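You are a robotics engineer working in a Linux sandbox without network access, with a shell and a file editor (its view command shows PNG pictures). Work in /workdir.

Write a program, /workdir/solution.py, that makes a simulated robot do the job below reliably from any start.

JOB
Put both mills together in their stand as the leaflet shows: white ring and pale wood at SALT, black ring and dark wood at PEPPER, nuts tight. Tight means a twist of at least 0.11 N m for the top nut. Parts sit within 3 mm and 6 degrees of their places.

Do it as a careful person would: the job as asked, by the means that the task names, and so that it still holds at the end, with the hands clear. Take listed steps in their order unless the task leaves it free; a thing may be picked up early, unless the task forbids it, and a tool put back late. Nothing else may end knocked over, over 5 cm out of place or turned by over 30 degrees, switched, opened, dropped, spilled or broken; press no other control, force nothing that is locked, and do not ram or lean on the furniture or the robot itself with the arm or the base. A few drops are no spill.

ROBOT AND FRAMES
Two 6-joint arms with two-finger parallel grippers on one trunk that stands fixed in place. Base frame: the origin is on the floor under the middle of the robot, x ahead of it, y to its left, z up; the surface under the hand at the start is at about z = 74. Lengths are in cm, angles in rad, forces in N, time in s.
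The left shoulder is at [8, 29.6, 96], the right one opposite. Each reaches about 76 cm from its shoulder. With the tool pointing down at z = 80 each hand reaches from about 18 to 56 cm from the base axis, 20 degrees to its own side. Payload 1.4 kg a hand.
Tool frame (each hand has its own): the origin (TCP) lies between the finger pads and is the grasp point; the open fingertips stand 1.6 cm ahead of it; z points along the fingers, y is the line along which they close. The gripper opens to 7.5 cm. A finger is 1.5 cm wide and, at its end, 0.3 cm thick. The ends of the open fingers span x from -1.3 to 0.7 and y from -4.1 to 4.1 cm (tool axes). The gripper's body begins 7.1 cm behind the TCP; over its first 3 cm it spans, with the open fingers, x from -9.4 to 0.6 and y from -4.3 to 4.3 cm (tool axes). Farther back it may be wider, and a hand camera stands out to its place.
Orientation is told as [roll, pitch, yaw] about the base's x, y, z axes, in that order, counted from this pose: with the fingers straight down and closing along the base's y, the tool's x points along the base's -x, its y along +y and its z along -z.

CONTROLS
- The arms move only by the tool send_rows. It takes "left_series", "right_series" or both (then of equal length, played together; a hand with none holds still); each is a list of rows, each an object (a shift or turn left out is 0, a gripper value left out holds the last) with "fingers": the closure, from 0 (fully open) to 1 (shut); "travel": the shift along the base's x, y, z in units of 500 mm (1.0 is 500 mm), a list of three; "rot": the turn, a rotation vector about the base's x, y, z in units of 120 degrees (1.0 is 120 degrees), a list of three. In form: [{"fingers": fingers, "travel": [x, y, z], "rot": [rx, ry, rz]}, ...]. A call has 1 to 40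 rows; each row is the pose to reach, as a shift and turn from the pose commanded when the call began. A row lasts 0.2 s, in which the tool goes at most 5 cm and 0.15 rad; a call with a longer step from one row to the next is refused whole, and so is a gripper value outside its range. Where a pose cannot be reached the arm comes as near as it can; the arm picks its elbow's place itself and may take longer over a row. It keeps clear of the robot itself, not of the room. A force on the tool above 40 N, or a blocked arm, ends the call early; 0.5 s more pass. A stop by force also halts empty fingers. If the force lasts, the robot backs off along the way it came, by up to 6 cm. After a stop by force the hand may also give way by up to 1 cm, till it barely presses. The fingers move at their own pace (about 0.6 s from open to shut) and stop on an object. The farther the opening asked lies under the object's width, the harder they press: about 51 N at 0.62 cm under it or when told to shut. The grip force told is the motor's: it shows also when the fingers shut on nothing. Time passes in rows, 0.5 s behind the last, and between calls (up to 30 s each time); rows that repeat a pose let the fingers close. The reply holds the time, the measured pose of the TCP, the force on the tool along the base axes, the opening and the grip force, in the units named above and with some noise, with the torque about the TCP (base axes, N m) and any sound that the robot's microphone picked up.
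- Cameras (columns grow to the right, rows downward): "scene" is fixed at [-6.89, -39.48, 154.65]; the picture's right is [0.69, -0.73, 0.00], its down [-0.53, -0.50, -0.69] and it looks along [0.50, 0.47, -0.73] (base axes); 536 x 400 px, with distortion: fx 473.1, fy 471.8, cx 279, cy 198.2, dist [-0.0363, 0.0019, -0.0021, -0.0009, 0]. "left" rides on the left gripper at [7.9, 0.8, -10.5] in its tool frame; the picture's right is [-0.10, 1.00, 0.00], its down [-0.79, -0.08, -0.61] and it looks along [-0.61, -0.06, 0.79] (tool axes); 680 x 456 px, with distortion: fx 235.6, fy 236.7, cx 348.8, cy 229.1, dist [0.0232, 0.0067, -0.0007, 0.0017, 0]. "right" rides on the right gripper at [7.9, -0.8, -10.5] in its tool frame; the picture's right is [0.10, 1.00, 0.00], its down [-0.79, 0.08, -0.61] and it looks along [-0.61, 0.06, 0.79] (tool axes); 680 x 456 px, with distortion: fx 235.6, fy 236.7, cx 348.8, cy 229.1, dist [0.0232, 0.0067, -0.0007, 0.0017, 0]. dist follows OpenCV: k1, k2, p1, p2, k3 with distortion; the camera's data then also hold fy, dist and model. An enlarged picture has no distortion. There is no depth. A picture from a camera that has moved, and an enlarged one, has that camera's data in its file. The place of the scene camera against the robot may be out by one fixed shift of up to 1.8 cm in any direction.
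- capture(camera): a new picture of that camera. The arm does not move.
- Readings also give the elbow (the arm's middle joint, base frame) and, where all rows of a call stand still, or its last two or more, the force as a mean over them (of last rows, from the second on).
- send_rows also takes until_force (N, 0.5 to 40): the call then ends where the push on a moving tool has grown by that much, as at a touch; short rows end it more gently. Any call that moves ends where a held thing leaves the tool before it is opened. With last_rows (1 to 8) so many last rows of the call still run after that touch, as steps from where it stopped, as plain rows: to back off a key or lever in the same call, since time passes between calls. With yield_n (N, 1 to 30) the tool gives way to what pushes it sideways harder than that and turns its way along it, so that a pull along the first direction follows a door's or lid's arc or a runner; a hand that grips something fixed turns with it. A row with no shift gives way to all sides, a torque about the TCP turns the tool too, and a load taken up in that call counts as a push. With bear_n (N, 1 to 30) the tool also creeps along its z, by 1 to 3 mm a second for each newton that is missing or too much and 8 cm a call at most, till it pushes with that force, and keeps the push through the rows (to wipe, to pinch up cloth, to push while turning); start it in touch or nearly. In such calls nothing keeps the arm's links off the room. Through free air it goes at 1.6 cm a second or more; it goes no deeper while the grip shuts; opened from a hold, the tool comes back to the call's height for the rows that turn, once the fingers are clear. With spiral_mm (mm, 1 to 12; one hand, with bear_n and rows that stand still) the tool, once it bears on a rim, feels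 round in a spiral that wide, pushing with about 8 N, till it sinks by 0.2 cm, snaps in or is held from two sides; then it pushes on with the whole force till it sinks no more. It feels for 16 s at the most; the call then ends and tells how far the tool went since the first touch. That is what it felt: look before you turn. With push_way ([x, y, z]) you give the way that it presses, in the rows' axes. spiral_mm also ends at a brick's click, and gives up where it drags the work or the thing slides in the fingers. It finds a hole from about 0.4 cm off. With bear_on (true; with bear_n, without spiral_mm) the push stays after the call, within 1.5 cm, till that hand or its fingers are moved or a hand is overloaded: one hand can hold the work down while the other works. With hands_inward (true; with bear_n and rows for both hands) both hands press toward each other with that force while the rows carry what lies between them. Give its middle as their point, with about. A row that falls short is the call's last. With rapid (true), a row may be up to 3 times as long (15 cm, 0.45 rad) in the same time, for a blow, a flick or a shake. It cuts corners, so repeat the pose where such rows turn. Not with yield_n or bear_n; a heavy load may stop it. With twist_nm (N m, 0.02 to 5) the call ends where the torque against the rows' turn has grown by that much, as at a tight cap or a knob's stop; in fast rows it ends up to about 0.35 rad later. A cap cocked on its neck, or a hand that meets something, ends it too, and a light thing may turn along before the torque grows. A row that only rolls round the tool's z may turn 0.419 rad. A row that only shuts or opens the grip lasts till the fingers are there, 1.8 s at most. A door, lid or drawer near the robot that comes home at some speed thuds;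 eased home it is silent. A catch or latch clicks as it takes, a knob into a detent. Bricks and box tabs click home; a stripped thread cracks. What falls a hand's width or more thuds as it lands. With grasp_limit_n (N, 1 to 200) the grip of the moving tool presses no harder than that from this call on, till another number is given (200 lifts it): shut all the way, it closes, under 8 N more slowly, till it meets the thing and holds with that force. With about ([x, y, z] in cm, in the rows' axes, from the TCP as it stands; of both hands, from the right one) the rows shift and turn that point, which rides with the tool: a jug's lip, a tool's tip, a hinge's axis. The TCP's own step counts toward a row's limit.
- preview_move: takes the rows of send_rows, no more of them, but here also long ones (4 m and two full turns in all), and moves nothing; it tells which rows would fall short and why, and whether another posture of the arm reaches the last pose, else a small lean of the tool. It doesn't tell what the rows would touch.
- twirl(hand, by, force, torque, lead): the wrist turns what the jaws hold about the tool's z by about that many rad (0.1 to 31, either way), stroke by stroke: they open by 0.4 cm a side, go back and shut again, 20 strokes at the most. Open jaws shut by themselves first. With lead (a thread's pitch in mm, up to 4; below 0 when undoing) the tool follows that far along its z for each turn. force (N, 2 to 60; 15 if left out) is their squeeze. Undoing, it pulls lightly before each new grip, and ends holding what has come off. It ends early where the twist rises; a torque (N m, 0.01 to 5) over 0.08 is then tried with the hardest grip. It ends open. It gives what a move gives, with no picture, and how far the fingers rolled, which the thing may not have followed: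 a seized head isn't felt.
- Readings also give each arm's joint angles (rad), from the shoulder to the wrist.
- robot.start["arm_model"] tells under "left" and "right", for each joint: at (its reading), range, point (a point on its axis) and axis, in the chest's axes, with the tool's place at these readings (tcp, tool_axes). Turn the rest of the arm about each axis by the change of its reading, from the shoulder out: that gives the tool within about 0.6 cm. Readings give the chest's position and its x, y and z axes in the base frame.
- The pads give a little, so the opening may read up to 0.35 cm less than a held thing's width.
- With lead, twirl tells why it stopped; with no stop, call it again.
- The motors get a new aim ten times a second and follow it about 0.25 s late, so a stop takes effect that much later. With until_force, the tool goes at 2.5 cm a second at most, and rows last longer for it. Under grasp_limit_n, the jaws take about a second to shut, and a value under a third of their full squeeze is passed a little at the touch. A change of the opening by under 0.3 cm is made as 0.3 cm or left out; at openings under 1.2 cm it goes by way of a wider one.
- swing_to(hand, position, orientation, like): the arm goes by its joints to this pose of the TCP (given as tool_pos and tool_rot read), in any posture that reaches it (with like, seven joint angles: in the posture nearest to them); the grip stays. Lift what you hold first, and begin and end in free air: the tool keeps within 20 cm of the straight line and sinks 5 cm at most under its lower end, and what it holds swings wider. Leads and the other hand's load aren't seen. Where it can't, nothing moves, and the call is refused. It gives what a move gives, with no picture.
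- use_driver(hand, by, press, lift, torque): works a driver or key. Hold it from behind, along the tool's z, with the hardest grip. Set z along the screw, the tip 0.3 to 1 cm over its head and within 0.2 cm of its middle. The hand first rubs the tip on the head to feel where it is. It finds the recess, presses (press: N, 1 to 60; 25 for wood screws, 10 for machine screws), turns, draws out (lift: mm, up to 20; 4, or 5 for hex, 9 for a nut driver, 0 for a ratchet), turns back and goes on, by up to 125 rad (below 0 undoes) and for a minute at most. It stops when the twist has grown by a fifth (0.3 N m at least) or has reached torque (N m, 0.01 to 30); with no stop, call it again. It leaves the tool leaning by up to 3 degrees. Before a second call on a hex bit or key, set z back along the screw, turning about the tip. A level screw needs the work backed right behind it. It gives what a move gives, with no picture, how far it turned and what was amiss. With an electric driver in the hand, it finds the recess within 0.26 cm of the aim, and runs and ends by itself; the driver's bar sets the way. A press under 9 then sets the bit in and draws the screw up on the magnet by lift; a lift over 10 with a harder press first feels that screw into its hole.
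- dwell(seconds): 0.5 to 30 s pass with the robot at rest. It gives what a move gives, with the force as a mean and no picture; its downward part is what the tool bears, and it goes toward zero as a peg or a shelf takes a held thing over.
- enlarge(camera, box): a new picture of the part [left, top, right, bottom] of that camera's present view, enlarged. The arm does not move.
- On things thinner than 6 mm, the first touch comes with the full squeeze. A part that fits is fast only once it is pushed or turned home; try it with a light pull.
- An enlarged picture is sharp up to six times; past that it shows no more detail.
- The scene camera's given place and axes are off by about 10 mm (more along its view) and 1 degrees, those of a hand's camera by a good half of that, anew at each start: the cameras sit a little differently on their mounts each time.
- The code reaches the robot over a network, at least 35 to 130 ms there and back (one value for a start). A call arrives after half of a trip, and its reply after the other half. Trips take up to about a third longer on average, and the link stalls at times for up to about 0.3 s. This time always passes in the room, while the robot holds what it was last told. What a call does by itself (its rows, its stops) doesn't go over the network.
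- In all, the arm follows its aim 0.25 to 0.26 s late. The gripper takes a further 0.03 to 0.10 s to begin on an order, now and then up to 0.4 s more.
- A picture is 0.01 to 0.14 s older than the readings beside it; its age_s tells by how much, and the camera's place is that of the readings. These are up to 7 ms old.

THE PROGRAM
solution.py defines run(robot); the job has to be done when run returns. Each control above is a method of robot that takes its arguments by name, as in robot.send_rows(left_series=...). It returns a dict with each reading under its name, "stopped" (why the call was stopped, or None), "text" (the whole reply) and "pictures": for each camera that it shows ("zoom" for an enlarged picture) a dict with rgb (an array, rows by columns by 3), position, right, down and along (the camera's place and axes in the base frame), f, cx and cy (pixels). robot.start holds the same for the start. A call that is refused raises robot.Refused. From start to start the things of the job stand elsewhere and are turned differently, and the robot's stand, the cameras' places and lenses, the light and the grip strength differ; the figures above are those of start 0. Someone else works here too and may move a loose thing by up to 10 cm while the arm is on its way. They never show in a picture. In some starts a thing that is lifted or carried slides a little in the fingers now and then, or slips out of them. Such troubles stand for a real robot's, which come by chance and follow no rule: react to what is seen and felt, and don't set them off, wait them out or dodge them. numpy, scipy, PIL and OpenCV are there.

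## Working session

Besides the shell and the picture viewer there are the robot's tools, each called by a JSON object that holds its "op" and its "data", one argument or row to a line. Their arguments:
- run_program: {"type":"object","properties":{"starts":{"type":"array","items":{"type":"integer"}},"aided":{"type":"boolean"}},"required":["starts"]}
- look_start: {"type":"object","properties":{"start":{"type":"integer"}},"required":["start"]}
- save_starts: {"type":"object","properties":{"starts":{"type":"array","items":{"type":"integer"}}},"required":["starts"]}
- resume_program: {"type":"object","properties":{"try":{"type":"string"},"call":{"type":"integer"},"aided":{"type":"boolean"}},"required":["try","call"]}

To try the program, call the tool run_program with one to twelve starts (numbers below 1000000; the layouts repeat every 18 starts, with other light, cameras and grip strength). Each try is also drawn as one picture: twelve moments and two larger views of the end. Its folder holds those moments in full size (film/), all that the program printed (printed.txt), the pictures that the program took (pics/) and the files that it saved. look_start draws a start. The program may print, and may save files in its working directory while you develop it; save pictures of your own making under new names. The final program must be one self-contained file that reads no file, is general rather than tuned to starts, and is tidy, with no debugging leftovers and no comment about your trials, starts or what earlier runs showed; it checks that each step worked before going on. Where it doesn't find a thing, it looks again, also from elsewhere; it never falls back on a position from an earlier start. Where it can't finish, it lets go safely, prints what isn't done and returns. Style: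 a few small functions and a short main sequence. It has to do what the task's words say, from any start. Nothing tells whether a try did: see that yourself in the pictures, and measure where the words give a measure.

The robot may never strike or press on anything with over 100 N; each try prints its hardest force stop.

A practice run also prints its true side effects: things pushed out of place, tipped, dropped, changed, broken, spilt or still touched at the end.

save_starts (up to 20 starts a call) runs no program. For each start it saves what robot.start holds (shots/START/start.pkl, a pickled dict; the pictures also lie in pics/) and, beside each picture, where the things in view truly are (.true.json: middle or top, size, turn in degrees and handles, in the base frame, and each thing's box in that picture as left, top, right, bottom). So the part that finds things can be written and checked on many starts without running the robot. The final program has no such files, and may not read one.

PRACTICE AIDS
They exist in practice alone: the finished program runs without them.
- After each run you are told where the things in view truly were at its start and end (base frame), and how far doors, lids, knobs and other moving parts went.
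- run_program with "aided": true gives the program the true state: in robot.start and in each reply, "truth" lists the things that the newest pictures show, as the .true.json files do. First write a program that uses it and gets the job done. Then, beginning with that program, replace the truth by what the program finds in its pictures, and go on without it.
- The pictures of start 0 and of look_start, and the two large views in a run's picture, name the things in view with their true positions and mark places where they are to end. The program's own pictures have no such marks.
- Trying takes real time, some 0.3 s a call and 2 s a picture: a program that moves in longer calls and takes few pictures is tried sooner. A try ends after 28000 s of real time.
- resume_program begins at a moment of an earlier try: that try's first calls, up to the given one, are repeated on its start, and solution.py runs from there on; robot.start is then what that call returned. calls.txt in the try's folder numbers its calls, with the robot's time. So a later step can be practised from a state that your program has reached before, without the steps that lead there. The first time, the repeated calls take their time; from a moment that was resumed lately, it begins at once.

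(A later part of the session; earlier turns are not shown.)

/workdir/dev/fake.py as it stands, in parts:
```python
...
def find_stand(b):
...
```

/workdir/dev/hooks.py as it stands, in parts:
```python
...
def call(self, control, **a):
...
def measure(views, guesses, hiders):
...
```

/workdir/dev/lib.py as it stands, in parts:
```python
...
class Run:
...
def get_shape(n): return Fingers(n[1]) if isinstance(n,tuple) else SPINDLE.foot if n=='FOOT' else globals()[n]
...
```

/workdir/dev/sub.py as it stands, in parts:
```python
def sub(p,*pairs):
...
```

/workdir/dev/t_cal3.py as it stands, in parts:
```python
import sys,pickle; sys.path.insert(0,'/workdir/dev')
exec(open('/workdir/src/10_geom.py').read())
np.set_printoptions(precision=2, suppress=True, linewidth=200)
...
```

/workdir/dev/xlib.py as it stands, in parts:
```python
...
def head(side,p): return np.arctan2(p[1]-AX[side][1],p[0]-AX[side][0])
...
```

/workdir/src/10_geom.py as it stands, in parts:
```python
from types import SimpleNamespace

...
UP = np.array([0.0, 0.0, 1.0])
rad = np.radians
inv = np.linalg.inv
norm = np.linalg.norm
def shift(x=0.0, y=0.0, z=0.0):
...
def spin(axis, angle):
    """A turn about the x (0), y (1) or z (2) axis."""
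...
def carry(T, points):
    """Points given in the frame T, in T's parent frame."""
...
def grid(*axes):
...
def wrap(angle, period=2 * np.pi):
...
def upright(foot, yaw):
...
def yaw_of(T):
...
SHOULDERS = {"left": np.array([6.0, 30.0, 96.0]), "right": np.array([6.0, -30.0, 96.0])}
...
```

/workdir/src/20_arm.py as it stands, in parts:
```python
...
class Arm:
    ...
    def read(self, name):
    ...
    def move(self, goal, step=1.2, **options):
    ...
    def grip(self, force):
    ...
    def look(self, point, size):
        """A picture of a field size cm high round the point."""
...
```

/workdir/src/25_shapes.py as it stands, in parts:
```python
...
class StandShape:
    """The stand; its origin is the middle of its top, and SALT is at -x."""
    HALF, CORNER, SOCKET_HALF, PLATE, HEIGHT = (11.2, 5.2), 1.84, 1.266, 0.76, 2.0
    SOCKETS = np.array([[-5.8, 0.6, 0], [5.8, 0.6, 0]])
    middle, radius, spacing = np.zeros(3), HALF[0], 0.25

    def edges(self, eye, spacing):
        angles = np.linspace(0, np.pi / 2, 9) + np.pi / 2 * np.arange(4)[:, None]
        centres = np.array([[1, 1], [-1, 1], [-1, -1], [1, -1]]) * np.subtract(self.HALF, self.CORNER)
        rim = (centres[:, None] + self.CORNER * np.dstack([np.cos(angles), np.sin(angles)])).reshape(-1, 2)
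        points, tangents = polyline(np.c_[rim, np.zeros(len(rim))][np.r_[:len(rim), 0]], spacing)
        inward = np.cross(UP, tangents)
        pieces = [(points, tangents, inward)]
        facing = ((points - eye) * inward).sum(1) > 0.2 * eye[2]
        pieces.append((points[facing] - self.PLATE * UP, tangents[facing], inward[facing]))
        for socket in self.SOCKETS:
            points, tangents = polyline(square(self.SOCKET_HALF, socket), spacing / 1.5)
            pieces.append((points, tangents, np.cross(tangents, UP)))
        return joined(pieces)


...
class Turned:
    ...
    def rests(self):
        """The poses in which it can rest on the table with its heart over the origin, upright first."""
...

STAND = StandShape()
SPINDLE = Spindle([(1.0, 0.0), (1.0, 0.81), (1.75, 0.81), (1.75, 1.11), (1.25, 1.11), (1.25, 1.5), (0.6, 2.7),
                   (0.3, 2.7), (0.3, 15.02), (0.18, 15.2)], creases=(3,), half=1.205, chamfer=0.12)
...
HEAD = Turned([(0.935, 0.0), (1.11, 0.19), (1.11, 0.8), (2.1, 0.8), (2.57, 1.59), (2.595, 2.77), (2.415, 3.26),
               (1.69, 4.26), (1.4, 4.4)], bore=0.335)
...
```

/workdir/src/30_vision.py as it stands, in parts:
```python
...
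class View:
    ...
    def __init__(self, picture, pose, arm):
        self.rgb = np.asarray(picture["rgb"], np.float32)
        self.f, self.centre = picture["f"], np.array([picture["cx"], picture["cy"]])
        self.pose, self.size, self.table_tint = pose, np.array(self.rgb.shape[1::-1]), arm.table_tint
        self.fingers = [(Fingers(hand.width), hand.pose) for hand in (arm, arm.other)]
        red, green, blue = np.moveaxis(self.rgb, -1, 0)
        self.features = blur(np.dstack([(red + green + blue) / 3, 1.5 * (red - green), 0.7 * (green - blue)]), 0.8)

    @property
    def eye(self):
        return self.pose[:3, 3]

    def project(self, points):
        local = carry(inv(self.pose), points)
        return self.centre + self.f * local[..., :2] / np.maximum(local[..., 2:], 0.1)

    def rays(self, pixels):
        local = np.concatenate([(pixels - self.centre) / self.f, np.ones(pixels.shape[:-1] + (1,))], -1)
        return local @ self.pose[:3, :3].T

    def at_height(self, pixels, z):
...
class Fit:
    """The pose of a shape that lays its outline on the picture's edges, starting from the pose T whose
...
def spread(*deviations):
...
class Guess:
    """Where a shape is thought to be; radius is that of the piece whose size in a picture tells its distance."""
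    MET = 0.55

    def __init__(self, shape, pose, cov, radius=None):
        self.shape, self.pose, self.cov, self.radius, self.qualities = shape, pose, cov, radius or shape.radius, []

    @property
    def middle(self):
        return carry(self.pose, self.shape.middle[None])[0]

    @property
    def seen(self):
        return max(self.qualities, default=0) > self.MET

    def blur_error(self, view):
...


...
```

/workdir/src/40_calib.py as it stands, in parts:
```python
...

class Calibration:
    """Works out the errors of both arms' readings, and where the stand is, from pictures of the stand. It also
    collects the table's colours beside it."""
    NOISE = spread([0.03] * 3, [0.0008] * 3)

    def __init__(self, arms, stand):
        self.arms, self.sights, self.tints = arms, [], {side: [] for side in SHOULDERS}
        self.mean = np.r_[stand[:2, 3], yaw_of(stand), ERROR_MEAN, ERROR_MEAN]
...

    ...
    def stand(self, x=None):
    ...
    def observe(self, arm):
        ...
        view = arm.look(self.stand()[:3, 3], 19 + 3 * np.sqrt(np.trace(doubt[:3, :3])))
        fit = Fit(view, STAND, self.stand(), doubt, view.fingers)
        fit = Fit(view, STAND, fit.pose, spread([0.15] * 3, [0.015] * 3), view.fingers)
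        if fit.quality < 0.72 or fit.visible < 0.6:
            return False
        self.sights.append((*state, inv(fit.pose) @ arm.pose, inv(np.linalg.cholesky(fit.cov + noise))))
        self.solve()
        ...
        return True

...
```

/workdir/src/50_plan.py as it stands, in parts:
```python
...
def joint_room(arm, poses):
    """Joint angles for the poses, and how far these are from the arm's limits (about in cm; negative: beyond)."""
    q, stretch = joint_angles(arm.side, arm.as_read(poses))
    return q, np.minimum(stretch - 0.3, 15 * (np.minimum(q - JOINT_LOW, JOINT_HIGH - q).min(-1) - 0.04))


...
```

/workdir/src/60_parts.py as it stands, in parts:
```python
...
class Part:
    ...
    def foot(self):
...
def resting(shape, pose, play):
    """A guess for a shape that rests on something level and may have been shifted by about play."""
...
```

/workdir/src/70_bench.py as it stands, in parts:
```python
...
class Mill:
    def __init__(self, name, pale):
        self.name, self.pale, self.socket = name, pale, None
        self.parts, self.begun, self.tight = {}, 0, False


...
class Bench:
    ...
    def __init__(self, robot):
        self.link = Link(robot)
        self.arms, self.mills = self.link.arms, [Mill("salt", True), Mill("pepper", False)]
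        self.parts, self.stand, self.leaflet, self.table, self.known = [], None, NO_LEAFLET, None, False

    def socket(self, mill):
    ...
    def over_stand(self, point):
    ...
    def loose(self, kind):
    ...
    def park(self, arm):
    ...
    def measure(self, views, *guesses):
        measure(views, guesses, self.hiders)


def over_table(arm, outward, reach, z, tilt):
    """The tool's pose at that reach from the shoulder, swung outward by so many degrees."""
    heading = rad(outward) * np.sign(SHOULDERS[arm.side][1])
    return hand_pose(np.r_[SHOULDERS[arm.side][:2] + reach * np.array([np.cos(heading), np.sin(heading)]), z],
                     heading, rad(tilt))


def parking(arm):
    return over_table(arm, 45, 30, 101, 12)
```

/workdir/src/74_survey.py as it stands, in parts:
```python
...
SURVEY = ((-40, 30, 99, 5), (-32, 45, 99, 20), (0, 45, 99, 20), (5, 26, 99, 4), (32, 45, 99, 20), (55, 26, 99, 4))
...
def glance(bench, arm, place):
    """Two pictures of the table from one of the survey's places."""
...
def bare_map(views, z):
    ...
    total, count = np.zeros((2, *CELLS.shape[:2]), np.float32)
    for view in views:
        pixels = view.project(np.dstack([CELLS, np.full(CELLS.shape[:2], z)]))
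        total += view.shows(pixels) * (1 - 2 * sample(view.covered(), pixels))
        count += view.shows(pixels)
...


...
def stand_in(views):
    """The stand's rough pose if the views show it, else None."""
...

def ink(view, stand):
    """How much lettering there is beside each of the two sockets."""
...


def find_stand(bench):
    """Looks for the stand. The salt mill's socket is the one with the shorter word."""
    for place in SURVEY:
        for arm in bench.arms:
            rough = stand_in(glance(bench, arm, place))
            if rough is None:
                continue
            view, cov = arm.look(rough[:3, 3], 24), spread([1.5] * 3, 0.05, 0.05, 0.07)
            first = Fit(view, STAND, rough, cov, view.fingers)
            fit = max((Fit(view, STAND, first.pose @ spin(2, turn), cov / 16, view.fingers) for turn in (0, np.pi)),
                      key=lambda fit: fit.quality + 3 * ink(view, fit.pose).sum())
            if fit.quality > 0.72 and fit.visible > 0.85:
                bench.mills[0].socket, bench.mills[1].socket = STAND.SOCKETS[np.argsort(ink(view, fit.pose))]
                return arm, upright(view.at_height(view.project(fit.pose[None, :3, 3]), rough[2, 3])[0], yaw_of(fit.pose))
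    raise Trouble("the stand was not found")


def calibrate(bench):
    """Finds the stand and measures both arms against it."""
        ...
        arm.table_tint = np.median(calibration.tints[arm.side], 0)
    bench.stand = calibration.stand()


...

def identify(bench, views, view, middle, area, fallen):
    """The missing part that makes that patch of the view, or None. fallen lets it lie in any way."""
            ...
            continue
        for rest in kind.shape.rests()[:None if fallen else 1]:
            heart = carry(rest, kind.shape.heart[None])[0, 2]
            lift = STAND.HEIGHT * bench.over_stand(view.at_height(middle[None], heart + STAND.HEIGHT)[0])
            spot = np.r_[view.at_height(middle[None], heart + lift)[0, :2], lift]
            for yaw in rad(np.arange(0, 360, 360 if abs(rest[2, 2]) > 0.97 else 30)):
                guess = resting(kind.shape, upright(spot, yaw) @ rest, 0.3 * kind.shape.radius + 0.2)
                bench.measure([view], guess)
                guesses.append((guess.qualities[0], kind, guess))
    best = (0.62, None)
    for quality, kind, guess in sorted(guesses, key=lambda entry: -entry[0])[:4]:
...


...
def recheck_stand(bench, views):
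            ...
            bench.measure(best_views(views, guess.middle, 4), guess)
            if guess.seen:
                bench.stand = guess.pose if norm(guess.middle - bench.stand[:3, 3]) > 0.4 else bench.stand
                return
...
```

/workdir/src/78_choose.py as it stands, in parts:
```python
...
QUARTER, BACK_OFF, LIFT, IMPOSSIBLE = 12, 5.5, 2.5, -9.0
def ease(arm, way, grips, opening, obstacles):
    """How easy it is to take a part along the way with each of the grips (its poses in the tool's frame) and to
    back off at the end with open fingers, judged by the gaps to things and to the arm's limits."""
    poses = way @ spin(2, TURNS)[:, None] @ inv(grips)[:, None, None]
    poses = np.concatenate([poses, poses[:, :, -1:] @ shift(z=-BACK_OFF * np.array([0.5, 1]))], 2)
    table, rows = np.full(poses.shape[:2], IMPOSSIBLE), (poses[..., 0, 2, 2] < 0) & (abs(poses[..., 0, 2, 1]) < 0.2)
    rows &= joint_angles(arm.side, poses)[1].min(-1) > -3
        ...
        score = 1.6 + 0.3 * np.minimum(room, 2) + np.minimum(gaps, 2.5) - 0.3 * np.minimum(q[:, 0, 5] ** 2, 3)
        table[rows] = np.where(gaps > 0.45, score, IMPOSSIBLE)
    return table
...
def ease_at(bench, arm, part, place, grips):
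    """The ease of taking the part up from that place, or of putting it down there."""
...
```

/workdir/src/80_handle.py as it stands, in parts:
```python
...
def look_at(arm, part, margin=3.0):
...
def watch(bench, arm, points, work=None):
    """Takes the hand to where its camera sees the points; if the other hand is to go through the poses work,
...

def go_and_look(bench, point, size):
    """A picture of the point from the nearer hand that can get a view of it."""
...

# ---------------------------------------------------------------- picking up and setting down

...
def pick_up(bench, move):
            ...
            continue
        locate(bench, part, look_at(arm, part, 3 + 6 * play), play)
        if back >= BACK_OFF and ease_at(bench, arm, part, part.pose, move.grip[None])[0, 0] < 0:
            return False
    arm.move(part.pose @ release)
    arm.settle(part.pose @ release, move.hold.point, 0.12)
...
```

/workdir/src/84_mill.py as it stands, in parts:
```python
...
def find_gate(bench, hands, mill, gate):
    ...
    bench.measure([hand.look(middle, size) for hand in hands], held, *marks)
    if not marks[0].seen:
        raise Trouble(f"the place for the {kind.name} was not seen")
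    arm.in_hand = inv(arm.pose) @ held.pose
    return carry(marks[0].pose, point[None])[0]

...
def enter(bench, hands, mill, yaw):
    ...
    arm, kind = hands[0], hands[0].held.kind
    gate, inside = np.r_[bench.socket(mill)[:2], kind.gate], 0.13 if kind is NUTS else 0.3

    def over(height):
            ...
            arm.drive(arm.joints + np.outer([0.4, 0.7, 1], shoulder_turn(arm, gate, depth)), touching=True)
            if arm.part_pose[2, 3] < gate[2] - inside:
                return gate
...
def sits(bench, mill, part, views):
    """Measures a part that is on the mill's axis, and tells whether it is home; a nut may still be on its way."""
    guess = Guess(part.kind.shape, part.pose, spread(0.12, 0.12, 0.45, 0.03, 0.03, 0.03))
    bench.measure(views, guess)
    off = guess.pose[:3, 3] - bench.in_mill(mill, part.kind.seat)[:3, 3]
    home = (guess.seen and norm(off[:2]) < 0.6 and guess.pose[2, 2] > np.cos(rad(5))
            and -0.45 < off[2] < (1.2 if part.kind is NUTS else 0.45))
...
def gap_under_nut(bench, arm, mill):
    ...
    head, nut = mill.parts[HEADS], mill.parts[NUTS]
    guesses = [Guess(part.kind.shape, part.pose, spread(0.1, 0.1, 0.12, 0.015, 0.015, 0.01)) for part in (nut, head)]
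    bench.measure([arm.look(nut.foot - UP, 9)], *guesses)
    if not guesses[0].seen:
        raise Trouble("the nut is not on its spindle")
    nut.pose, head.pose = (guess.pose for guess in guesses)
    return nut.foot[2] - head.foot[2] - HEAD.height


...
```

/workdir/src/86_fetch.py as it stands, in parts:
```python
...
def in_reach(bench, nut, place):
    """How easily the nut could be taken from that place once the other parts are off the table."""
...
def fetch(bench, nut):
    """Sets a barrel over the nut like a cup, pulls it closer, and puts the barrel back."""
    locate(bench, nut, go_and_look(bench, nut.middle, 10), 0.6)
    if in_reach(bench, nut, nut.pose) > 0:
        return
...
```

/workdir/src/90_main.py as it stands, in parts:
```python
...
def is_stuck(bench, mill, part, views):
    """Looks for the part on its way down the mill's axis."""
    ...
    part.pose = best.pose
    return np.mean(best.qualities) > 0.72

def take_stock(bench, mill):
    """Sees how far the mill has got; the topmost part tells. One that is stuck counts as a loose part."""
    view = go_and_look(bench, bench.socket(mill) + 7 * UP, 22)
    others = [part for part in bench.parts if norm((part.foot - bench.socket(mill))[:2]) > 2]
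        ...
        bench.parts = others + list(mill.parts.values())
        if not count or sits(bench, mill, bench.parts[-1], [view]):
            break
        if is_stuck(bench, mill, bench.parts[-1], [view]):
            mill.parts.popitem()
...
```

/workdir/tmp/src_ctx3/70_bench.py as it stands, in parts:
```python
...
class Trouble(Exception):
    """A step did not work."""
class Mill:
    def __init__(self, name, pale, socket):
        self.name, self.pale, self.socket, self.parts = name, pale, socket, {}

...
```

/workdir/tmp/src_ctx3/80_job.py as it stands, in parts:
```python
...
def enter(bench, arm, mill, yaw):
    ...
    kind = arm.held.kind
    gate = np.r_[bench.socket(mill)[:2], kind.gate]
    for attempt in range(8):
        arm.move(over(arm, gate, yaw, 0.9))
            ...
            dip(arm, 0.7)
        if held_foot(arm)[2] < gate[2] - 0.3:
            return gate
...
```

View /workdir/tmp/a.png

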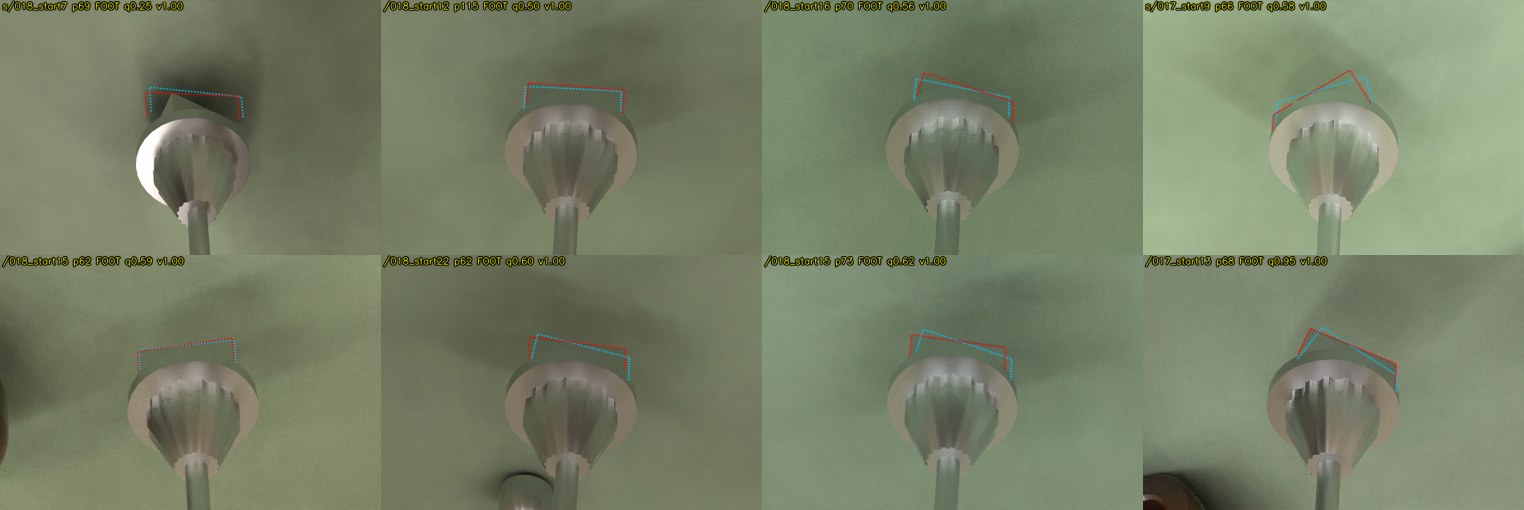

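```bash
cd /workdir && cp -r src tmp/src_018 && python3 - <<'E'
exec(open('dev/sub.py').read())
sub('10_geom.py',("from types import SimpleNamespace","from copy import copy\nfrom types import SimpleNamespace"))
sub('25_shapes.py',
('''    """The stand; its origin is the middle of its top, and SALT is at -x."""
    HALF, CORNER, SOCKET_HALF, PLATE, HEIGHT = (11.2, 5.2), 1.84, 1.266, 0.76, 2.0
    SOCKETS = np.array([[-5.8, 0.6, 0], [5.8, 0.6, 0]])
    middle, radius, spacing = np.zeros(3), HALF[0], 0.25
''','''    """The stand; its origin is the middle of its top."""
    HALF, CORNER, SOCKET_HALF, PLATE, HEIGHT = (11.2, 5.2), 1.84, 1.266, 0.76, 2.0
    middle, radius, spacing = np.zeros(3), HALF[0], 0.25

    def __init__(self, sockets):
        self.sockets = sockets
'''),
("for socket in self.SOCKETS:","for socket in self.sockets:"),
("STAND = StandShape()\n","""# The sockets stand off the middle, away from the words; as these are read, SALT is on the left, at -x.
SOCKETS = np.array([[-5.8, 0.6, 0], [5.8, 0.6, 0]])
STAND, STAND_TURNED, STAND_OUTLINE = StandShape(SOCKETS), StandShape(-SOCKETS), StandShape([])
"""))
sub('30_vision.py',
('''    @property
    def seen(self):
        return max(self.qualities, default=0) > self.MET
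''','''    @property
    def quality(self):
        return max(self.qualities, default=0)
'''),
('''    for view in views:
        anchor, doubt = shift(*guesses[0].middle), 0.01 if view is views[0] else 1.0
''','''    for rank, view in enumerate(map(copy, views)):
        anchor, doubt = shift(*guesses[0].middle), 1.0 if rank else 0.01
'''),
("    MET = 0.55\n","    MET, SURE, GOOD = 0.55, 0.66, 0.78\n"))
sub('40_calib.py',
('''class Calibration:
    """Works out the errors of both arms' readings, and where the stand is, from pictures of the stand. It also
    collects the table's colours beside it."""''','''def fit_stand(view, pose, cov):
    """Fits the stand both ways round; returns the better fit, and by how much the given way is the better one."""
    rough = Fit(view, STAND_OUTLINE, pose, cov, view.fingers).pose
    fits = [Fit(view, shape, rough, spread([0.2] * 3, [0.015] * 3), view.fingers) for shape in (STAND, STAND_TURNED)]
    return max(fits, key=lambda fit: fit.quality), fits[0].quality - fits[1].quality


class Calibration:
    """Works out the errors of both arms' readings, and where the stand is, from pictures of the stand. It also
    collects the table's colours beside it, and votes on whether the stand is the right way round."""'''),
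("self.arms, self.sights, self.tints = arms, [], {side: [] for side in SHOULDERS}","self.arms, self.sights, self.votes, self.tints = arms, [], 0.0, {side: [] for side in SHOULDERS}"),
('''        fit = Fit(view, STAND, self.stand(), doubt, view.fingers)
        fit = Fit(view, STAND, fit.pose, spread([0.15] * 3, [0.015] * 3), view.fingers)
        if fit.quality < 0.72 or fit.visible < 0.6:
            return False
''','''        fit, vote = fit_stand(view, self.stand(), doubt)
        if fit.quality < 0.72 or fit.visible < 0.6:
            return False
        self.votes += vote
'''))
sub('50_plan.py',
('''    """Joint angles for the poses, and how far these are from the arm's limits (about in cm; negative: beyond)."""''',
'''    """Joint angles for the poses, and how far these are from the arm's limits (about in cm; negative: beyond).
    The elbow has to stay bent, as a nearly straight arm shakes."""'''),
("stretch - 0.3,","stretch - 1.3,"))
sub('70_bench.py',
('''    def __init__(self, name, pale):
        self.name, self.pale, self.socket = name, pale, None''','''    def __init__(self, name, pale, socket):
        self.name, self.pale, self.socket = name, pale, socket'''),
('[Mill("salt", True), Mill("pepper", False)]','[Mill("salt", True, SOCKETS[0]), Mill("pepper", False, SOCKETS[1])]'),
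('''        measure(views, guesses, self.hiders)
''','''        measure(views, guesses, self.hiders)

    def best_guess(self, view, *rounds):
        """The guess that fits the view best. Each round's are wilder than the last one's and have to fit clearly
        better; beyond the second round they are only tried while none is good."""
        best, score = None, -1.0
        for rank, guesses in enumerate(rounds):
            for guess in guesses if rank < 2 or best.quality < Guess.GOOD else ():
                self.measure([view], guess)
                if guess.quality - 0.03 * rank ** 2 > score:
                    best, score = guess, guess.quality - 0.03 * rank ** 2
        return best
'''))
s=open('src/74_survey.py').read()
a=s.index('def ink('); b=s.index('def calibrate(')
s=s[:a]+'''def find_stand(bench):
    """Looks for the stand; returns the arm that sees it, and its pose either way round."""
    for place in SURVEY:
        for arm in bench.arms:
            rough = stand_in(glance(bench, arm, place))
            if rough is None:
                continue
            view = arm.look(rough[:3, 3], 24)
            fit = fit_stand(view, rough, spread([1.5] * 3, 0.05, 0.05, 0.07))[0]
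            if fit.quality > 0.72 and fit.visible > 0.85:
                return arm, upright(view.at_height(view.project(fit.pose[None, :3, 3]), rough[2, 3])[0], yaw_of(fit.pose))
    raise Trouble("the stand was not found")


'''+s[b:]
open('src/74_survey.py','w').write(s)
sub('74_survey.py',
("    bench.stand = calibration.stand()\n","    bench.stand = calibration.stand() @ spin(2, np.pi * (calibration.votes < 0))\n"),
('''        for rest in kind.shape.rests()[:None if fallen else 1]:
            heart = carry(rest, kind.shape.heart[None])[0, 2]
            lift = STAND.HEIGHT * bench.over_stand(view.at_height(middle[None], heart + STAND.HEIGHT)[0])
            spot = np.r_[view.at_height(middle[None], heart + lift)[0, :2], lift]
            for yaw in rad(np.arange(0, 360, 360 if abs(rest[2, 2]) > 0.97 else 30)):
                guess = resting(kind.shape, upright(spot, yaw) @ rest, 0.3 * kind.shape.radius + 0.2)
                bench.measure([view], guess)
                guesses.append((guess.qualities[0], kind, guess))
''','''        for guess in islice(ways_to_rest(bench, kind.shape, view, middle), None if fallen else 1):
            bench.measure([view], guess)
            guesses.append((guess.quality, kind, guess))
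'''),
('''def identify(bench''','''def ways_to_rest(bench, shape, view, pixel):
    """Guesses for a shape that shows round that pixel and rests on the table or the stand, upright first."""
    for rest in shape.rests():
        heart = carry(rest, shape.heart[None])[0, 2]
        lift = STAND.HEIGHT * bench.over_stand(view.at_height(pixel[None], heart + STAND.HEIGHT)[0])
        spot = np.r_[view.at_height(pixel[None], heart + lift)[0, :2], lift]
        for yaw in rad(np.arange(0, 360, 360 if abs(rest[2, 2]) > 0.97 else 30)):
            yield resting(shape, upright(spot, yaw) @ rest, 0.3 * shape.radius + 0.2)


def identify(bench'''),
("            if guess.seen:\n","            if guess.quality > Guess.MET:\n"))
sub('10_geom.py',("from types import","from itertools import islice\nfrom types import"))
sub('78_choose.py',
("(abs(poses[..., 0, 2, 1]) < 0.2)","(abs(poses[..., 0, 2, 1]) < 0.56)"),
("        table[rows] = np.where(gaps > 0.45, score, IMPOSSIBLE)","        table[rows] = np.where(gaps > 0.45, score - 3 * poses[rows][:, 0, 2, 1] ** 2, IMPOSSIBLE)"),
("back off at the end with open fingers, judged by the gaps to things and to the arm's limits.","back off at the end with open fingers, judged by the gaps to things and to the arm's limits; level jaws are best."))
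s=open('src/80_handle.py').read()
a=s.index('def go_and_look('); b=s.index('# ---------------------------------------------------------------- picking')
s=s[:a]+'''def views_of(bench, point, size):
    """Pictures of the point, one from each hand that can get a view of it, the nearer first."""
    views = []
    for arm in sorted(bench.arms, key=lambda arm: norm(point - SHOULDERS[arm.side])):
        bench.park(arm.other)
        if watch(bench, arm, [point]):
            views.append(arm.look(point, size))
    if not views:
        raise Trouble("there is no view to be had")
    return views


def locate(bench, part, view, play):
    """Measures where a part rests, which may be off by about play; tells False if it rests in another way."""
    shape, before = part.kind.shape, part.pose
    best = bench.best_guess(view, [resting(shape, before, play)], [resting(shape, before, 2 * play + 0.2)],
                            ways_to_rest(bench, shape, view, view.project(carry(before, shape.heart[None]))[0]))
    if best.quality < 0.6:
        raise Trouble(f"the {part.kind.name} is not where it was")
    part.pose = best.pose
    return before[:3, 2] @ best.pose[:3, 2] > np.cos(rad(15))


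def in_fingers(arm, play, slide=0.0, swing=0.0):
    """A guess for the held part, slid along its axis and swung between the pads by so much, give or take play."""
    pivot = arm.pose @ shift(*arm.hold.point)
    arm.held.pose = arm.part_pose
    pose = pivot @ spin(1, swing) @ inv(pivot) @ arm.part_pose @ shift(z=slide)
    return Guess(arm.held.kind.shape, pose, loose(pose, pivot, (play, 0.1, play), (play / 8, play / 3, play / 8)))


def check_grip(bench, arm):
    """Measures how the part lies in the fingers."""
    part, height = arm.held, arm.held.kind.shape.height
    part.pose = arm.part_pose
    wild = (in_fingers(arm, 0.4, *change) for change in grid(np.arange(-1.0 * (height // 4), height // 4 + 1), rad([-40, -20, 0, 20, 40])))
    best = bench.best_guess(look_at(arm, part, 3.5 + 0.25 * height), [in_fingers(arm, 0.15)], [in_fingers(arm, 0.6)], wild)
    if best.quality < 0.6 or abs(arm.width - part.kind.width) > 0.6:
        raise Trouble(f"the {part.kind.name} is not properly in the hand")
    part.pose, arm.in_hand = best.pose, inv(arm.pose) @ best.pose


def find_square(arm):
    """Measures how the square foot of the held spindle is turned. It mirrors the table, so that it shows faintly."""
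    for _ in range(3):
        pose = arm.part_pose
        view = arm.look(pose[:3, 3], 6)
        fits = [Fit(view, SPINDLE.foot, pose @ spin(2, turn), spread([0.03] * 3, 0.002, 0.002, 0.08), view.fingers)
                for turn in rad(np.arange(-45, 45, 10))]
        best = max(fits, key=lambda fit: fit.quality)
        rivals = [fit.quality for fit in fits if abs(wrap(yaw_of(fit.pose) - yaw_of(best.pose), np.pi / 2)) > 0.15]
        if best.quality > max(rivals) + 0.15:
            arm.in_hand = arm.in_hand @ spin(2, yaw_of(inv(pose) @ best.pose))
            return
        arm.move(shift(z=1.0) @ arm.pose)
    raise Trouble("the spindle's foot was not made out")


'''+s[b:]
open('src/80_handle.py','w').write(s)
sub('80_handle.py',
('''        locate(bench, part, look_at(arm, part, 3 + 6 * play), play)
        if back >= BACK_OFF and ease_at(bench, arm, part, part.pose, move.grip[None])[0, 0] < 0:
            return False
''','''        alike = locate(bench, part, look_at(arm, part, 3 + 6 * play), play)
        if not alike or back >= BACK_OFF and ease_at(bench, arm, part, part.pose, move.grip[None])[0, 0] < 0:
            arm.move(arm.pose @ shift(z=min(back - BACK_OFF, 0)))
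            return False
'''))
sub('84_mill.py',
('''    if not marks[0].seen:
        raise Trouble(f"the place for the {kind.name} was not seen")
    arm.in_hand = inv(arm.pose) @ held.pose
''','''    if marks[0].quality < Guess.MET:
        raise Trouble(f"the place for the {kind.name} was not seen")
    arm.in_hand = inv(arm.pose) @ held.pose
    if held.quality < Guess.SURE:
        check_grip(bench, arm)
'''),
("    gate, inside = np.r_[bench.socket(mill)[:2], kind.gate], 0.13 if kind is NUTS else 0.3\n","    gate = np.r_[bench.socket(mill)[:2], kind.gate]\n"),
("< gate[2] - inside:","< gate[2] - 0.3:"),
('''    guess = Guess(part.kind.shape, part.pose, spread(0.12, 0.12, 0.45, 0.03, 0.03, 0.03))
''','''    lean = 0.01 if part.kind in (HEADS, NUTS) else 0.03
    guess = Guess(part.kind.shape, part.pose, spread(0.12, 0.12, 0.45, lean, lean, 0.03))
'''),
("home = (guess.seen and","home = (guess.quality > Guess.SURE and"),
('''    guesses = [Guess(part.kind.shape, part.pose, spread(0.1, 0.1, 0.12, 0.015, 0.015, 0.01)) for part in (nut, head)]
    bench.measure([arm.look(nut.foot - UP, 9)], *guesses)
    if not guesses[0].seen:
        raise Trouble("the nut is not on its spindle")
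    nut.pose, head.pose = (guess.pose for guess in guesses)
    return nut.foot[2] - head.foot[2] - HEAD.height
''','''    for play in (0.1, 0.4):
        guesses = [Guess(part.kind.shape, part.pose, spread([play] * 3, [0.012] * 3)) for part in (nut, head)]
        bench.measure([arm.look(nut.foot - UP, 9)], *guesses)
        if min(guess.quality for guess in guesses) > Guess.MET:
            nut.pose, head.pose = (guess.pose for guess in guesses)
            return nut.foot[2] - head.foot[2] - HEAD.height
        arm.link.call("dwell", seconds=1.5)
    raise Trouble("the nut is not on its spindle")
'''))
sub('86_fetch.py',("go_and_look(bench, nut.middle, 10), 0.6)\n    if in_reach(bench, nut, nut.pose) > 0:","views_of(bench, nut.middle, 10)[0], 0.6)\n    if not nut.stands or in_reach(bench, nut, nut.pose) > 0:"))
sub('90_main.py',
("    view = go_and_look(bench, bench.socket(mill) + 7 * UP, 22)","    views = views_of(bench, bench.socket(mill) + 7 * UP, 22)"),
("bench.parts[-1], [view]):\n            break\n        if is_stuck(bench, mill, bench.parts[-1], [view]):","bench.parts[-1], views):\n            break\n        if is_stuck(bench, mill, bench.parts[-1], views):"),
("    return np.mean(best.qualities) > 0.72","    return min(best.qualities) > Guess.SURE and best.quality > Guess.GOOD"))
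E
grep -n "seen\b\|go_and_look\|STAND.SOCKETS" src/*.py dev/hooks.py dev/lib.py dev/fake.py dev/t_survey2.py | cut -c1-170; cat dev/t_survey2.py | head -30; cat dev/fake.py
```

```text
src/25_shapes.py:4:# A shape tells its edges as seen from an eye in its own frame: points, their tangents and, where that is
src/40_calib.py:70:            rows = [np.einsum("nij,nj->ni", whiten, to_twist(seen @ self.stand_from_tool(x, side, reading, slack)))
src/40_calib.py:71:                    for side, reading, slack, seen, whiten in groups]
src/74_survey.py:70:        seen = 0
src/74_survey.py:72:            seen += seen < 8 and bench.try_to_go(arm, pose) and calibration.observe(arm)
src/74_survey.py:73:        if seen < 5:
src/74_survey.py:159:            near = [seen for seen, place in tried if norm(place - spot) < 2]
src/84_mill.py:25:        raise Trouble(f"the place for the {kind.name} was not seen")
src/90_main.py:82:    """Does the next thing that is to be done, in the leaflet's order. Tells True once all is seen to be done."""
dev/lib.py:93:    b.mills[0].socket,b.mills[1].socket=STAND.SOCKETS
dev/fake.py:42:g['Guess'].seen=True
"""replay of the first survey of full runs: python3 dev/t_survey2.py 017_start0 ..."""
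exec(open('/workdir/dev/lib.py').read())
def restore(r,st):
    n=int(r.d.split('start')[-1]); b=Bench(FakeRobot(n%18))
    for a,d in zip(b.arms,st['arms']): a.__dict__.update(d)
    b.stand,b.leaflet,b.known=st['stand'],st['leaflet'],st['known']
    b.parts=[Part(KINDS[k],p,T) for k,p,T in st['parts']]
    b.table=None if st['table'] is None else cv2.resize(st['table'].astype(np.float32)/100,CELLS.shape[1::-1])
    for m,d in zip(b.mills,st['mills']): m.socket,m.tight,m.parts=d['socket'],d['tight'],{b.parts[i].kind:b.parts[i] for i in d['parts']}
    return b
def first_survey(r):
    ks=[k for k,e in enumerate(r.log) if e['kind']=='state']
    for a,z in zip(ks,ks[1:]):
        if r.log[a]['state']['stand'] is not None and r.log[z]['state']['known']:
            return restore(r,r.log[a]['state']),[r.view(e['index']) for e in r.log[a:z] if e['kind']=='view'],r.log[a]['state']['G']
if __name__=='__main__':
  for d in sys.argv[1:]:
    t0=time.time(); r=Run(d); s=int(d.split('start')[-1])%18; got=first_survey(r)
    if not got: print(d,'none'); continue
    b,V,G=got; G=np.r_[b.stand[:2,3]-true_stand(s)[:2,3],0]
    b.table=bare_map(V,TABLE+.2); b.leaflet=leaflet_in(b.table)
    n=[0]; _id=identify
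    def identify(*a): n[0]+=1; return _id(*a)
    for f in (False,True): gather(b,V,f)
    identify=_id; out=[]
    for p in b.parts:
        t=min([t for t in things(s) if p.kind.name in t['name']],key=lambda t:norm(p.middle-t['centre'])); e=p.middle-G-t['centre']
        out.append(f"{p.kind.name[0]}{'' if p.pale is None else 'P' if p.pale else 'D'} {norm(e[:2]):.1f}/{e[2]:.1f}")
    print(d,len(b.parts),'missing',[k.name for k in b.missing()],'tries',n[0],f'{time.time()-t0:.0f}s\n   ',' '.join(sorted(out)))
"""Kinematic stand-in for the robot: checks that a program runs (no physics, blank pictures, all fits succeed)."""
import pickle,json,numpy as np,sys,os
from scipy.spatial.transform import Rotation as Rot
class Fake:
    class Refused(Exception): pass
    def __init__(s,n):
        s.start=pickle.load(open(f'/workdir/shots/{n}/start.pkl','rb')); s.start['truth']=json.load(open(f'/workdir/shots/{n}/pics/000_scene.true.json'))['things']
        s.r={k:v for k,v in s.start.items() if k!='pictures'}; s.strokes=0; s.r['stopped']=None
    def send_rows(s,left_series=None,right_series=None,**k):
        for h,rows in (('left',left_series),('right',right_series)):
            if not rows: continue
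            assert len(rows)<=40
            t=np.array([[0]*3]+[r['travel'] for r in rows])*50; w=Rot.from_rotvec(np.array([[0]*3]+[r['rot'] for r in rows])*np.radians(120))
            assert np.linalg.norm(np.diff(t,axis=0),axis=1).max()<5 and (w[1:]*w[:-1].inv()).magnitude().max()<0.15
            s.r[h+'_tool_pos']=list(s.r[h+'_tool_pos']+t[-1]); s.r[h+'_tool_rot']=list((w[-1]*Rot.from_euler('xyz',s.r[h+'_tool_rot'])).as_euler('xyz'))
            if 'fingers' in rows[-1]: s.r[h+'_width']=(2.07 if abs(s.r[h+'_width']-3.6)<.01 else s.r[h+'_width']-2.4) if 'grasp_limit_n' in k else 7.5*(1-rows[-1]['fingers'])
            s.r['clock']+=0.2*len(rows)+.5
        s.strokes+='twist_nm' in k
        return dict(s.r,pictures={},stopped='the torque grew' if 'twist_nm' in k and s.strokes%4 in (0,3) else None)
    def enlarge(s,camera,box):
        p=dict(s.start['pictures'][camera]); z=680/(box[2]-box[0]); p.update(f=p['f']*z,cx=(p['cx']-box[0])*z,cy=(p['cy']-box[1])*z)
        return dict(s.r,pictures={'zoom':p})
os.makedirs('/workdir/tmp/fake',exist_ok=True); os.chdir('/workdir/tmp/fake'); n=int(sys.argv[1])
g={}; exec(compile(open('/workdir/solution.py').read(),'solution.py','exec'),g); R=Fake(n)
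def fit(self,view,shape,T,cov,hiders=()): self.pose,self.cov,self.quality,self.visible=T,cov*.01,.9,1.
g['_fit']=fit; g['lead']=lambda side,q,trend:0*q
st=[t for t in R.start['truth'] if 'stand' in t['name']][0]
def find_stand(b):
    b.mills[0].socket,b.mills[1].socket=g['STAND'].SOCKETS; return b.arms[0],g['upright']([*st['centre'][:2],76],np.radians(st['yaw']))
g['find_stand']=find_stand; g['Calibration'].solve=lambda s:None
def gather(b,views,fallen):
    if fallen: return
    M=pickle.load(open('/workdir/tmp/maps.pkl','rb'))
    if n in M: b.table,b.leaflet=M[n]
    else: b.table=b.table*0+1; b.leaflet=g['block'](g['shift'](200,0,74),(20,100,27)) if n!=13 else g['block'](g['upright']([73.7,-50.4,87],np.radians(-38)),(10,21.5,14))
    for k in g['KINDS']:
        for i,t in enumerate([t for t in R.start['truth'] if k.name in t['name']]):
            P=g['upright']([*t['centre'][:2],74],np.radians(t['yaw']))
            if t['tilt']>20: P=g['upright']([*t['centre'][:2],0],np.radians(float(sys.argv[2])))@k.shape.lying()
            b.parts.append(g['Part'](k,bool(i) if k in g['COLOURED'] else None,P))
g['gather']=gather; gap=g['gap_under_nut']; g['gap_under_nut']=lambda *a:gap(*a)*0; g['leaflet_in']=lambda bare:g['NO_LEAFLET']
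g['Guess'].seen=True
g['run'](R); print('clock',R.r['clock'])
```

```bash
cd /workdir && sed -i 's/    b.mills\[0\].socket,b.mills\[1\].socket=STAND.SOCKETS//' dev/lib.py && cat > dev/t_loc.py <<'E'
"""replays locate() with the all-rests search forced, on stored runs"""
exec(open('/workdir/dev/lib.py').read())
class B(Bench):
    def __init__(s,stand): s.stand=stand
    def hiders(s,view,guess): return s.h
for d in sys.argv[1:]:
    r=Run(d); st=[e for e in r.log if e['kind']=='state'][-1]['state']; b=B(st['stand']); seen=set()
    for f in r.fits:
        sd=np.sqrt(np.diag(f['cov']))
        if f['shape'] not in ('RING','BARREL','HEAD','NUT','SPINDLE') or f['index'] in seen or f['T'][2,3]>74.3 or f['T'][2,2]<.99: continue
        seen.add(f['index'])
        if sum(g['index']==f['index'] for g in r.fits)>2 or r.views[f['index']]['width']<2.5: continue
        v=r.view(f['index'],f['cam']); sh=get_shape(f['shape']); b.h=[(get_shape(n),p) for n,p in f['hiders']]
        if v.f<600 and norm(v.eye-f['T'][:3,3])>36: continue
        G=list(ways_to_rest(b,sh,v,v.project(carry(f['T'],sh.heart[None]))[0]))
        for g in G: b.measure([v],g)
        g=max(G[1:],key=lambda g:g.quality); q=max(x['quality'] for x in r.fits if x['index']==f['index'])
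        print(d,f['index'],f['shape'],'dist %.0f'%norm(v.eye-f['T'][:3,3]),'q %.2f'%q,'other %.2f'%g.quality,'tilt %d'%np.degrees(np.arccos(g.pose[2,2].clip(-1,1))),flush=True)
E
(python3 dev/t_loc.py 018_start17 018_start15 018_start3 018_start7 017_start0 017_start9 > tmp/r1.txt & python3 dev/t_loc.py 018_start6 018_start1 018_start10 018_start31 017_start2 017_start5 > tmp/r2.txt; wait); cat tmp/r1.txt tmp/r2.txt | wc -l; cat tmp/r1.txt tmp/r2.txt | awk '$7<0.78 || ($9>$7-0.05 && $3!="RING")'; cat tmp/r1.txt tmp/r2.txt | awk '$3=="RING"{print $9-$7}' | sort -n | awk '{a[NR]=$1} END{print "ring other-q",a[1],a[int(NR/2)],a[NR]}'
```

```text
466
018_start17 114 HEAD dist 19 q 0.17 other 0.27 tilt 34
018_start17 141 HEAD dist 27 q 0.52 other 0.96 tilt 33
018_start17 168 HEAD dist 27 q 0.49 other 0.97 tilt 33
018_start17 195 HEAD dist 27 q 0.48 other 0.96 tilt 33
018_start17 222 HEAD dist 27 q 0.51 other 0.97 tilt 33
018_start15 114 HEAD dist 14 q 0.75 other 0.38 tilt 34
018_start15 124 HEAD dist 15 q 0.76 other 0.49 tilt 59
018_start15 143 NUT dist 36 q 0.60 other 0.63 tilt 91
018_start15 166 NUT dist 19 q 0.27 other 0.28 tilt 90
018_start15 181 NUT dist 36 q 0.58 other 0.63 tilt 126
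018_start15 210 NUT dist 36 q 0.55 other 0.63 tilt 125
018_start15 254 NUT dist 27 q 0.69 other 0.59 tilt 179
018_start15 255 NUT dist 19 q 0.75 other 0.68 tilt 124
018_start15 256 NUT dist 17 q 0.75 other 0.68 tilt 122
018_start3 93 BARREL dist 22 q 0.28 other 0.30 tilt 91
018_start3 160 NUT dist 27 q 0.75 other 0.65 tilt 179
018_start3 161 NUT dist 19 q 0.75 other 0.62 tilt 92
018_start3 162 NUT dist 18 q 0.77 other 0.67 tilt 90
018_start3 189 NUT dist 18 q 0.75 other 0.63 tilt 124
017_start0 73 RING dist 19 q 0.38 other 0.38 tilt 180
017_start0 132 HEAD dist 15 q 0.76 other 0.52 tilt 34
017_start0 150 NUT dist 16 q 0.82 other 0.78 tilt 85
017_start0 174 NUT dist 19 q 0.76 other 0.69 tilt 91
017_start0 176 NUT dist 15 q 0.77 other 0.69 tilt 126
017_start9 153 NUT dist 15 q 0.74 other 0.75 tilt 179
018_start6 135 NUT dist 28 q 0.77 other 0.73 tilt 123
018_start6 197 NUT dist 28 q 0.47 other 0.84 tilt 179
018_start6 251 NUT dist 28 q 0.45 other 0.88 tilt 179
018_start1 111 HEAD dist 16 q 0.70 other 0.44 tilt 125
018_start1 158 NUT dist 28 q 0.73 other 0.67 tilt 89
018_start1 159 NUT dist 20 q 0.77 other 0.66 tilt 124
018_start1 160 NUT dist 19 q 0.76 other 0.56 tilt 124
018_start10 74 RING dist 20 q 0.18 other 0.23 tilt 90
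018_start10 155 NUT dist 21 q 0.76 other 0.69 tilt 91
017_start2 120 NUT dist 19 q 0.73 other 0.66 tilt 90
017_start2 121 NUT dist 18 q 0.76 other 0.66 tilt 88
017_start2 122 NUT dist 16 q 0.76 other 0.64 tilt 85
017_start5 84 BARREL dist 22 q 0.17 other 0.30 tilt 91
017_start5 174 NUT dist 19 q 0.72 other 0.70 tilt 125
ring other-q -0.32 -0.23 0.16
```

```bash
cd /workdir && cat > /tmp/q.py <<'E'
exec(open('/workdir/dev/lib.py').read())
for d in sys.argv[1:]:
    r=Run(d); F=[f for f in r.fits if f['shape']=='STAND']; first={}
    for f in F: first.setdefault(f['index'],f)
    out=[]
    for f in list(first.values())[:8]:
        v=r.view(f['index'],f['cam']); fit,vote=fit_stand(v,f['T'],f['cov']); out.append('%.2f/%+.2f'%(fit.quality,vote))
    print(d[-7:],*out)
E
python3 /tmp/q.py 018_start12 018_start22 018_start7 018_start6 018_start16 018_start11 017_start8 017_start4
```

```text
start12 0.82/+0.14 0.87/+0.11 0.86/-0.12 0.99/-0.20 0.99/-0.21 0.98/-0.17 0.99/-0.18 0.99/-0.24
start22 0.60/-0.09 0.99/-0.19 0.99/+0.18 0.99/+0.18 0.86/+0.13 0.99/+0.18 0.99/+0.23 0.99/+0.18
_start7 0.77/-0.13 0.77/+0.13 0.99/+0.18 0.95/+0.11 0.99/+0.18 0.99/+0.22 0.99/+0.17 0.94/+0.11
_start6 0.77/+0.09 0.99/+0.24 0.87/+0.16 1.00/+0.19 0.99/+0.17 0.99/+0.16 0.99/+0.17 0.93/+0.25
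start16 0.81/-0.07 0.81/+0.06 0.99/+0.16 0.99/+0.16 0.99/+0.16 0.99/+0.20 0.96/+0.18 0.99/+0.17
start11 0.84/-0.18 0.47/+0.00 0.99/+0.19 0.90/+0.12 0.99/+0.23 0.99/+0.20 0.95/+0.18 0.82/+0.25
_start8 0.89/-0.18 0.99/-0.25 0.98/-0.18 0.98/+0.18 0.98/+0.19 0.98/+0.13 0.98/+0.15 0.98/+0.18
_start4 0.99/-0.19 0.99/+0.18 0.99/+0.18 0.87/+0.13 0.99/+0.18 0.99/+0.22 0.98/+0.18 0.88/+0.13
```

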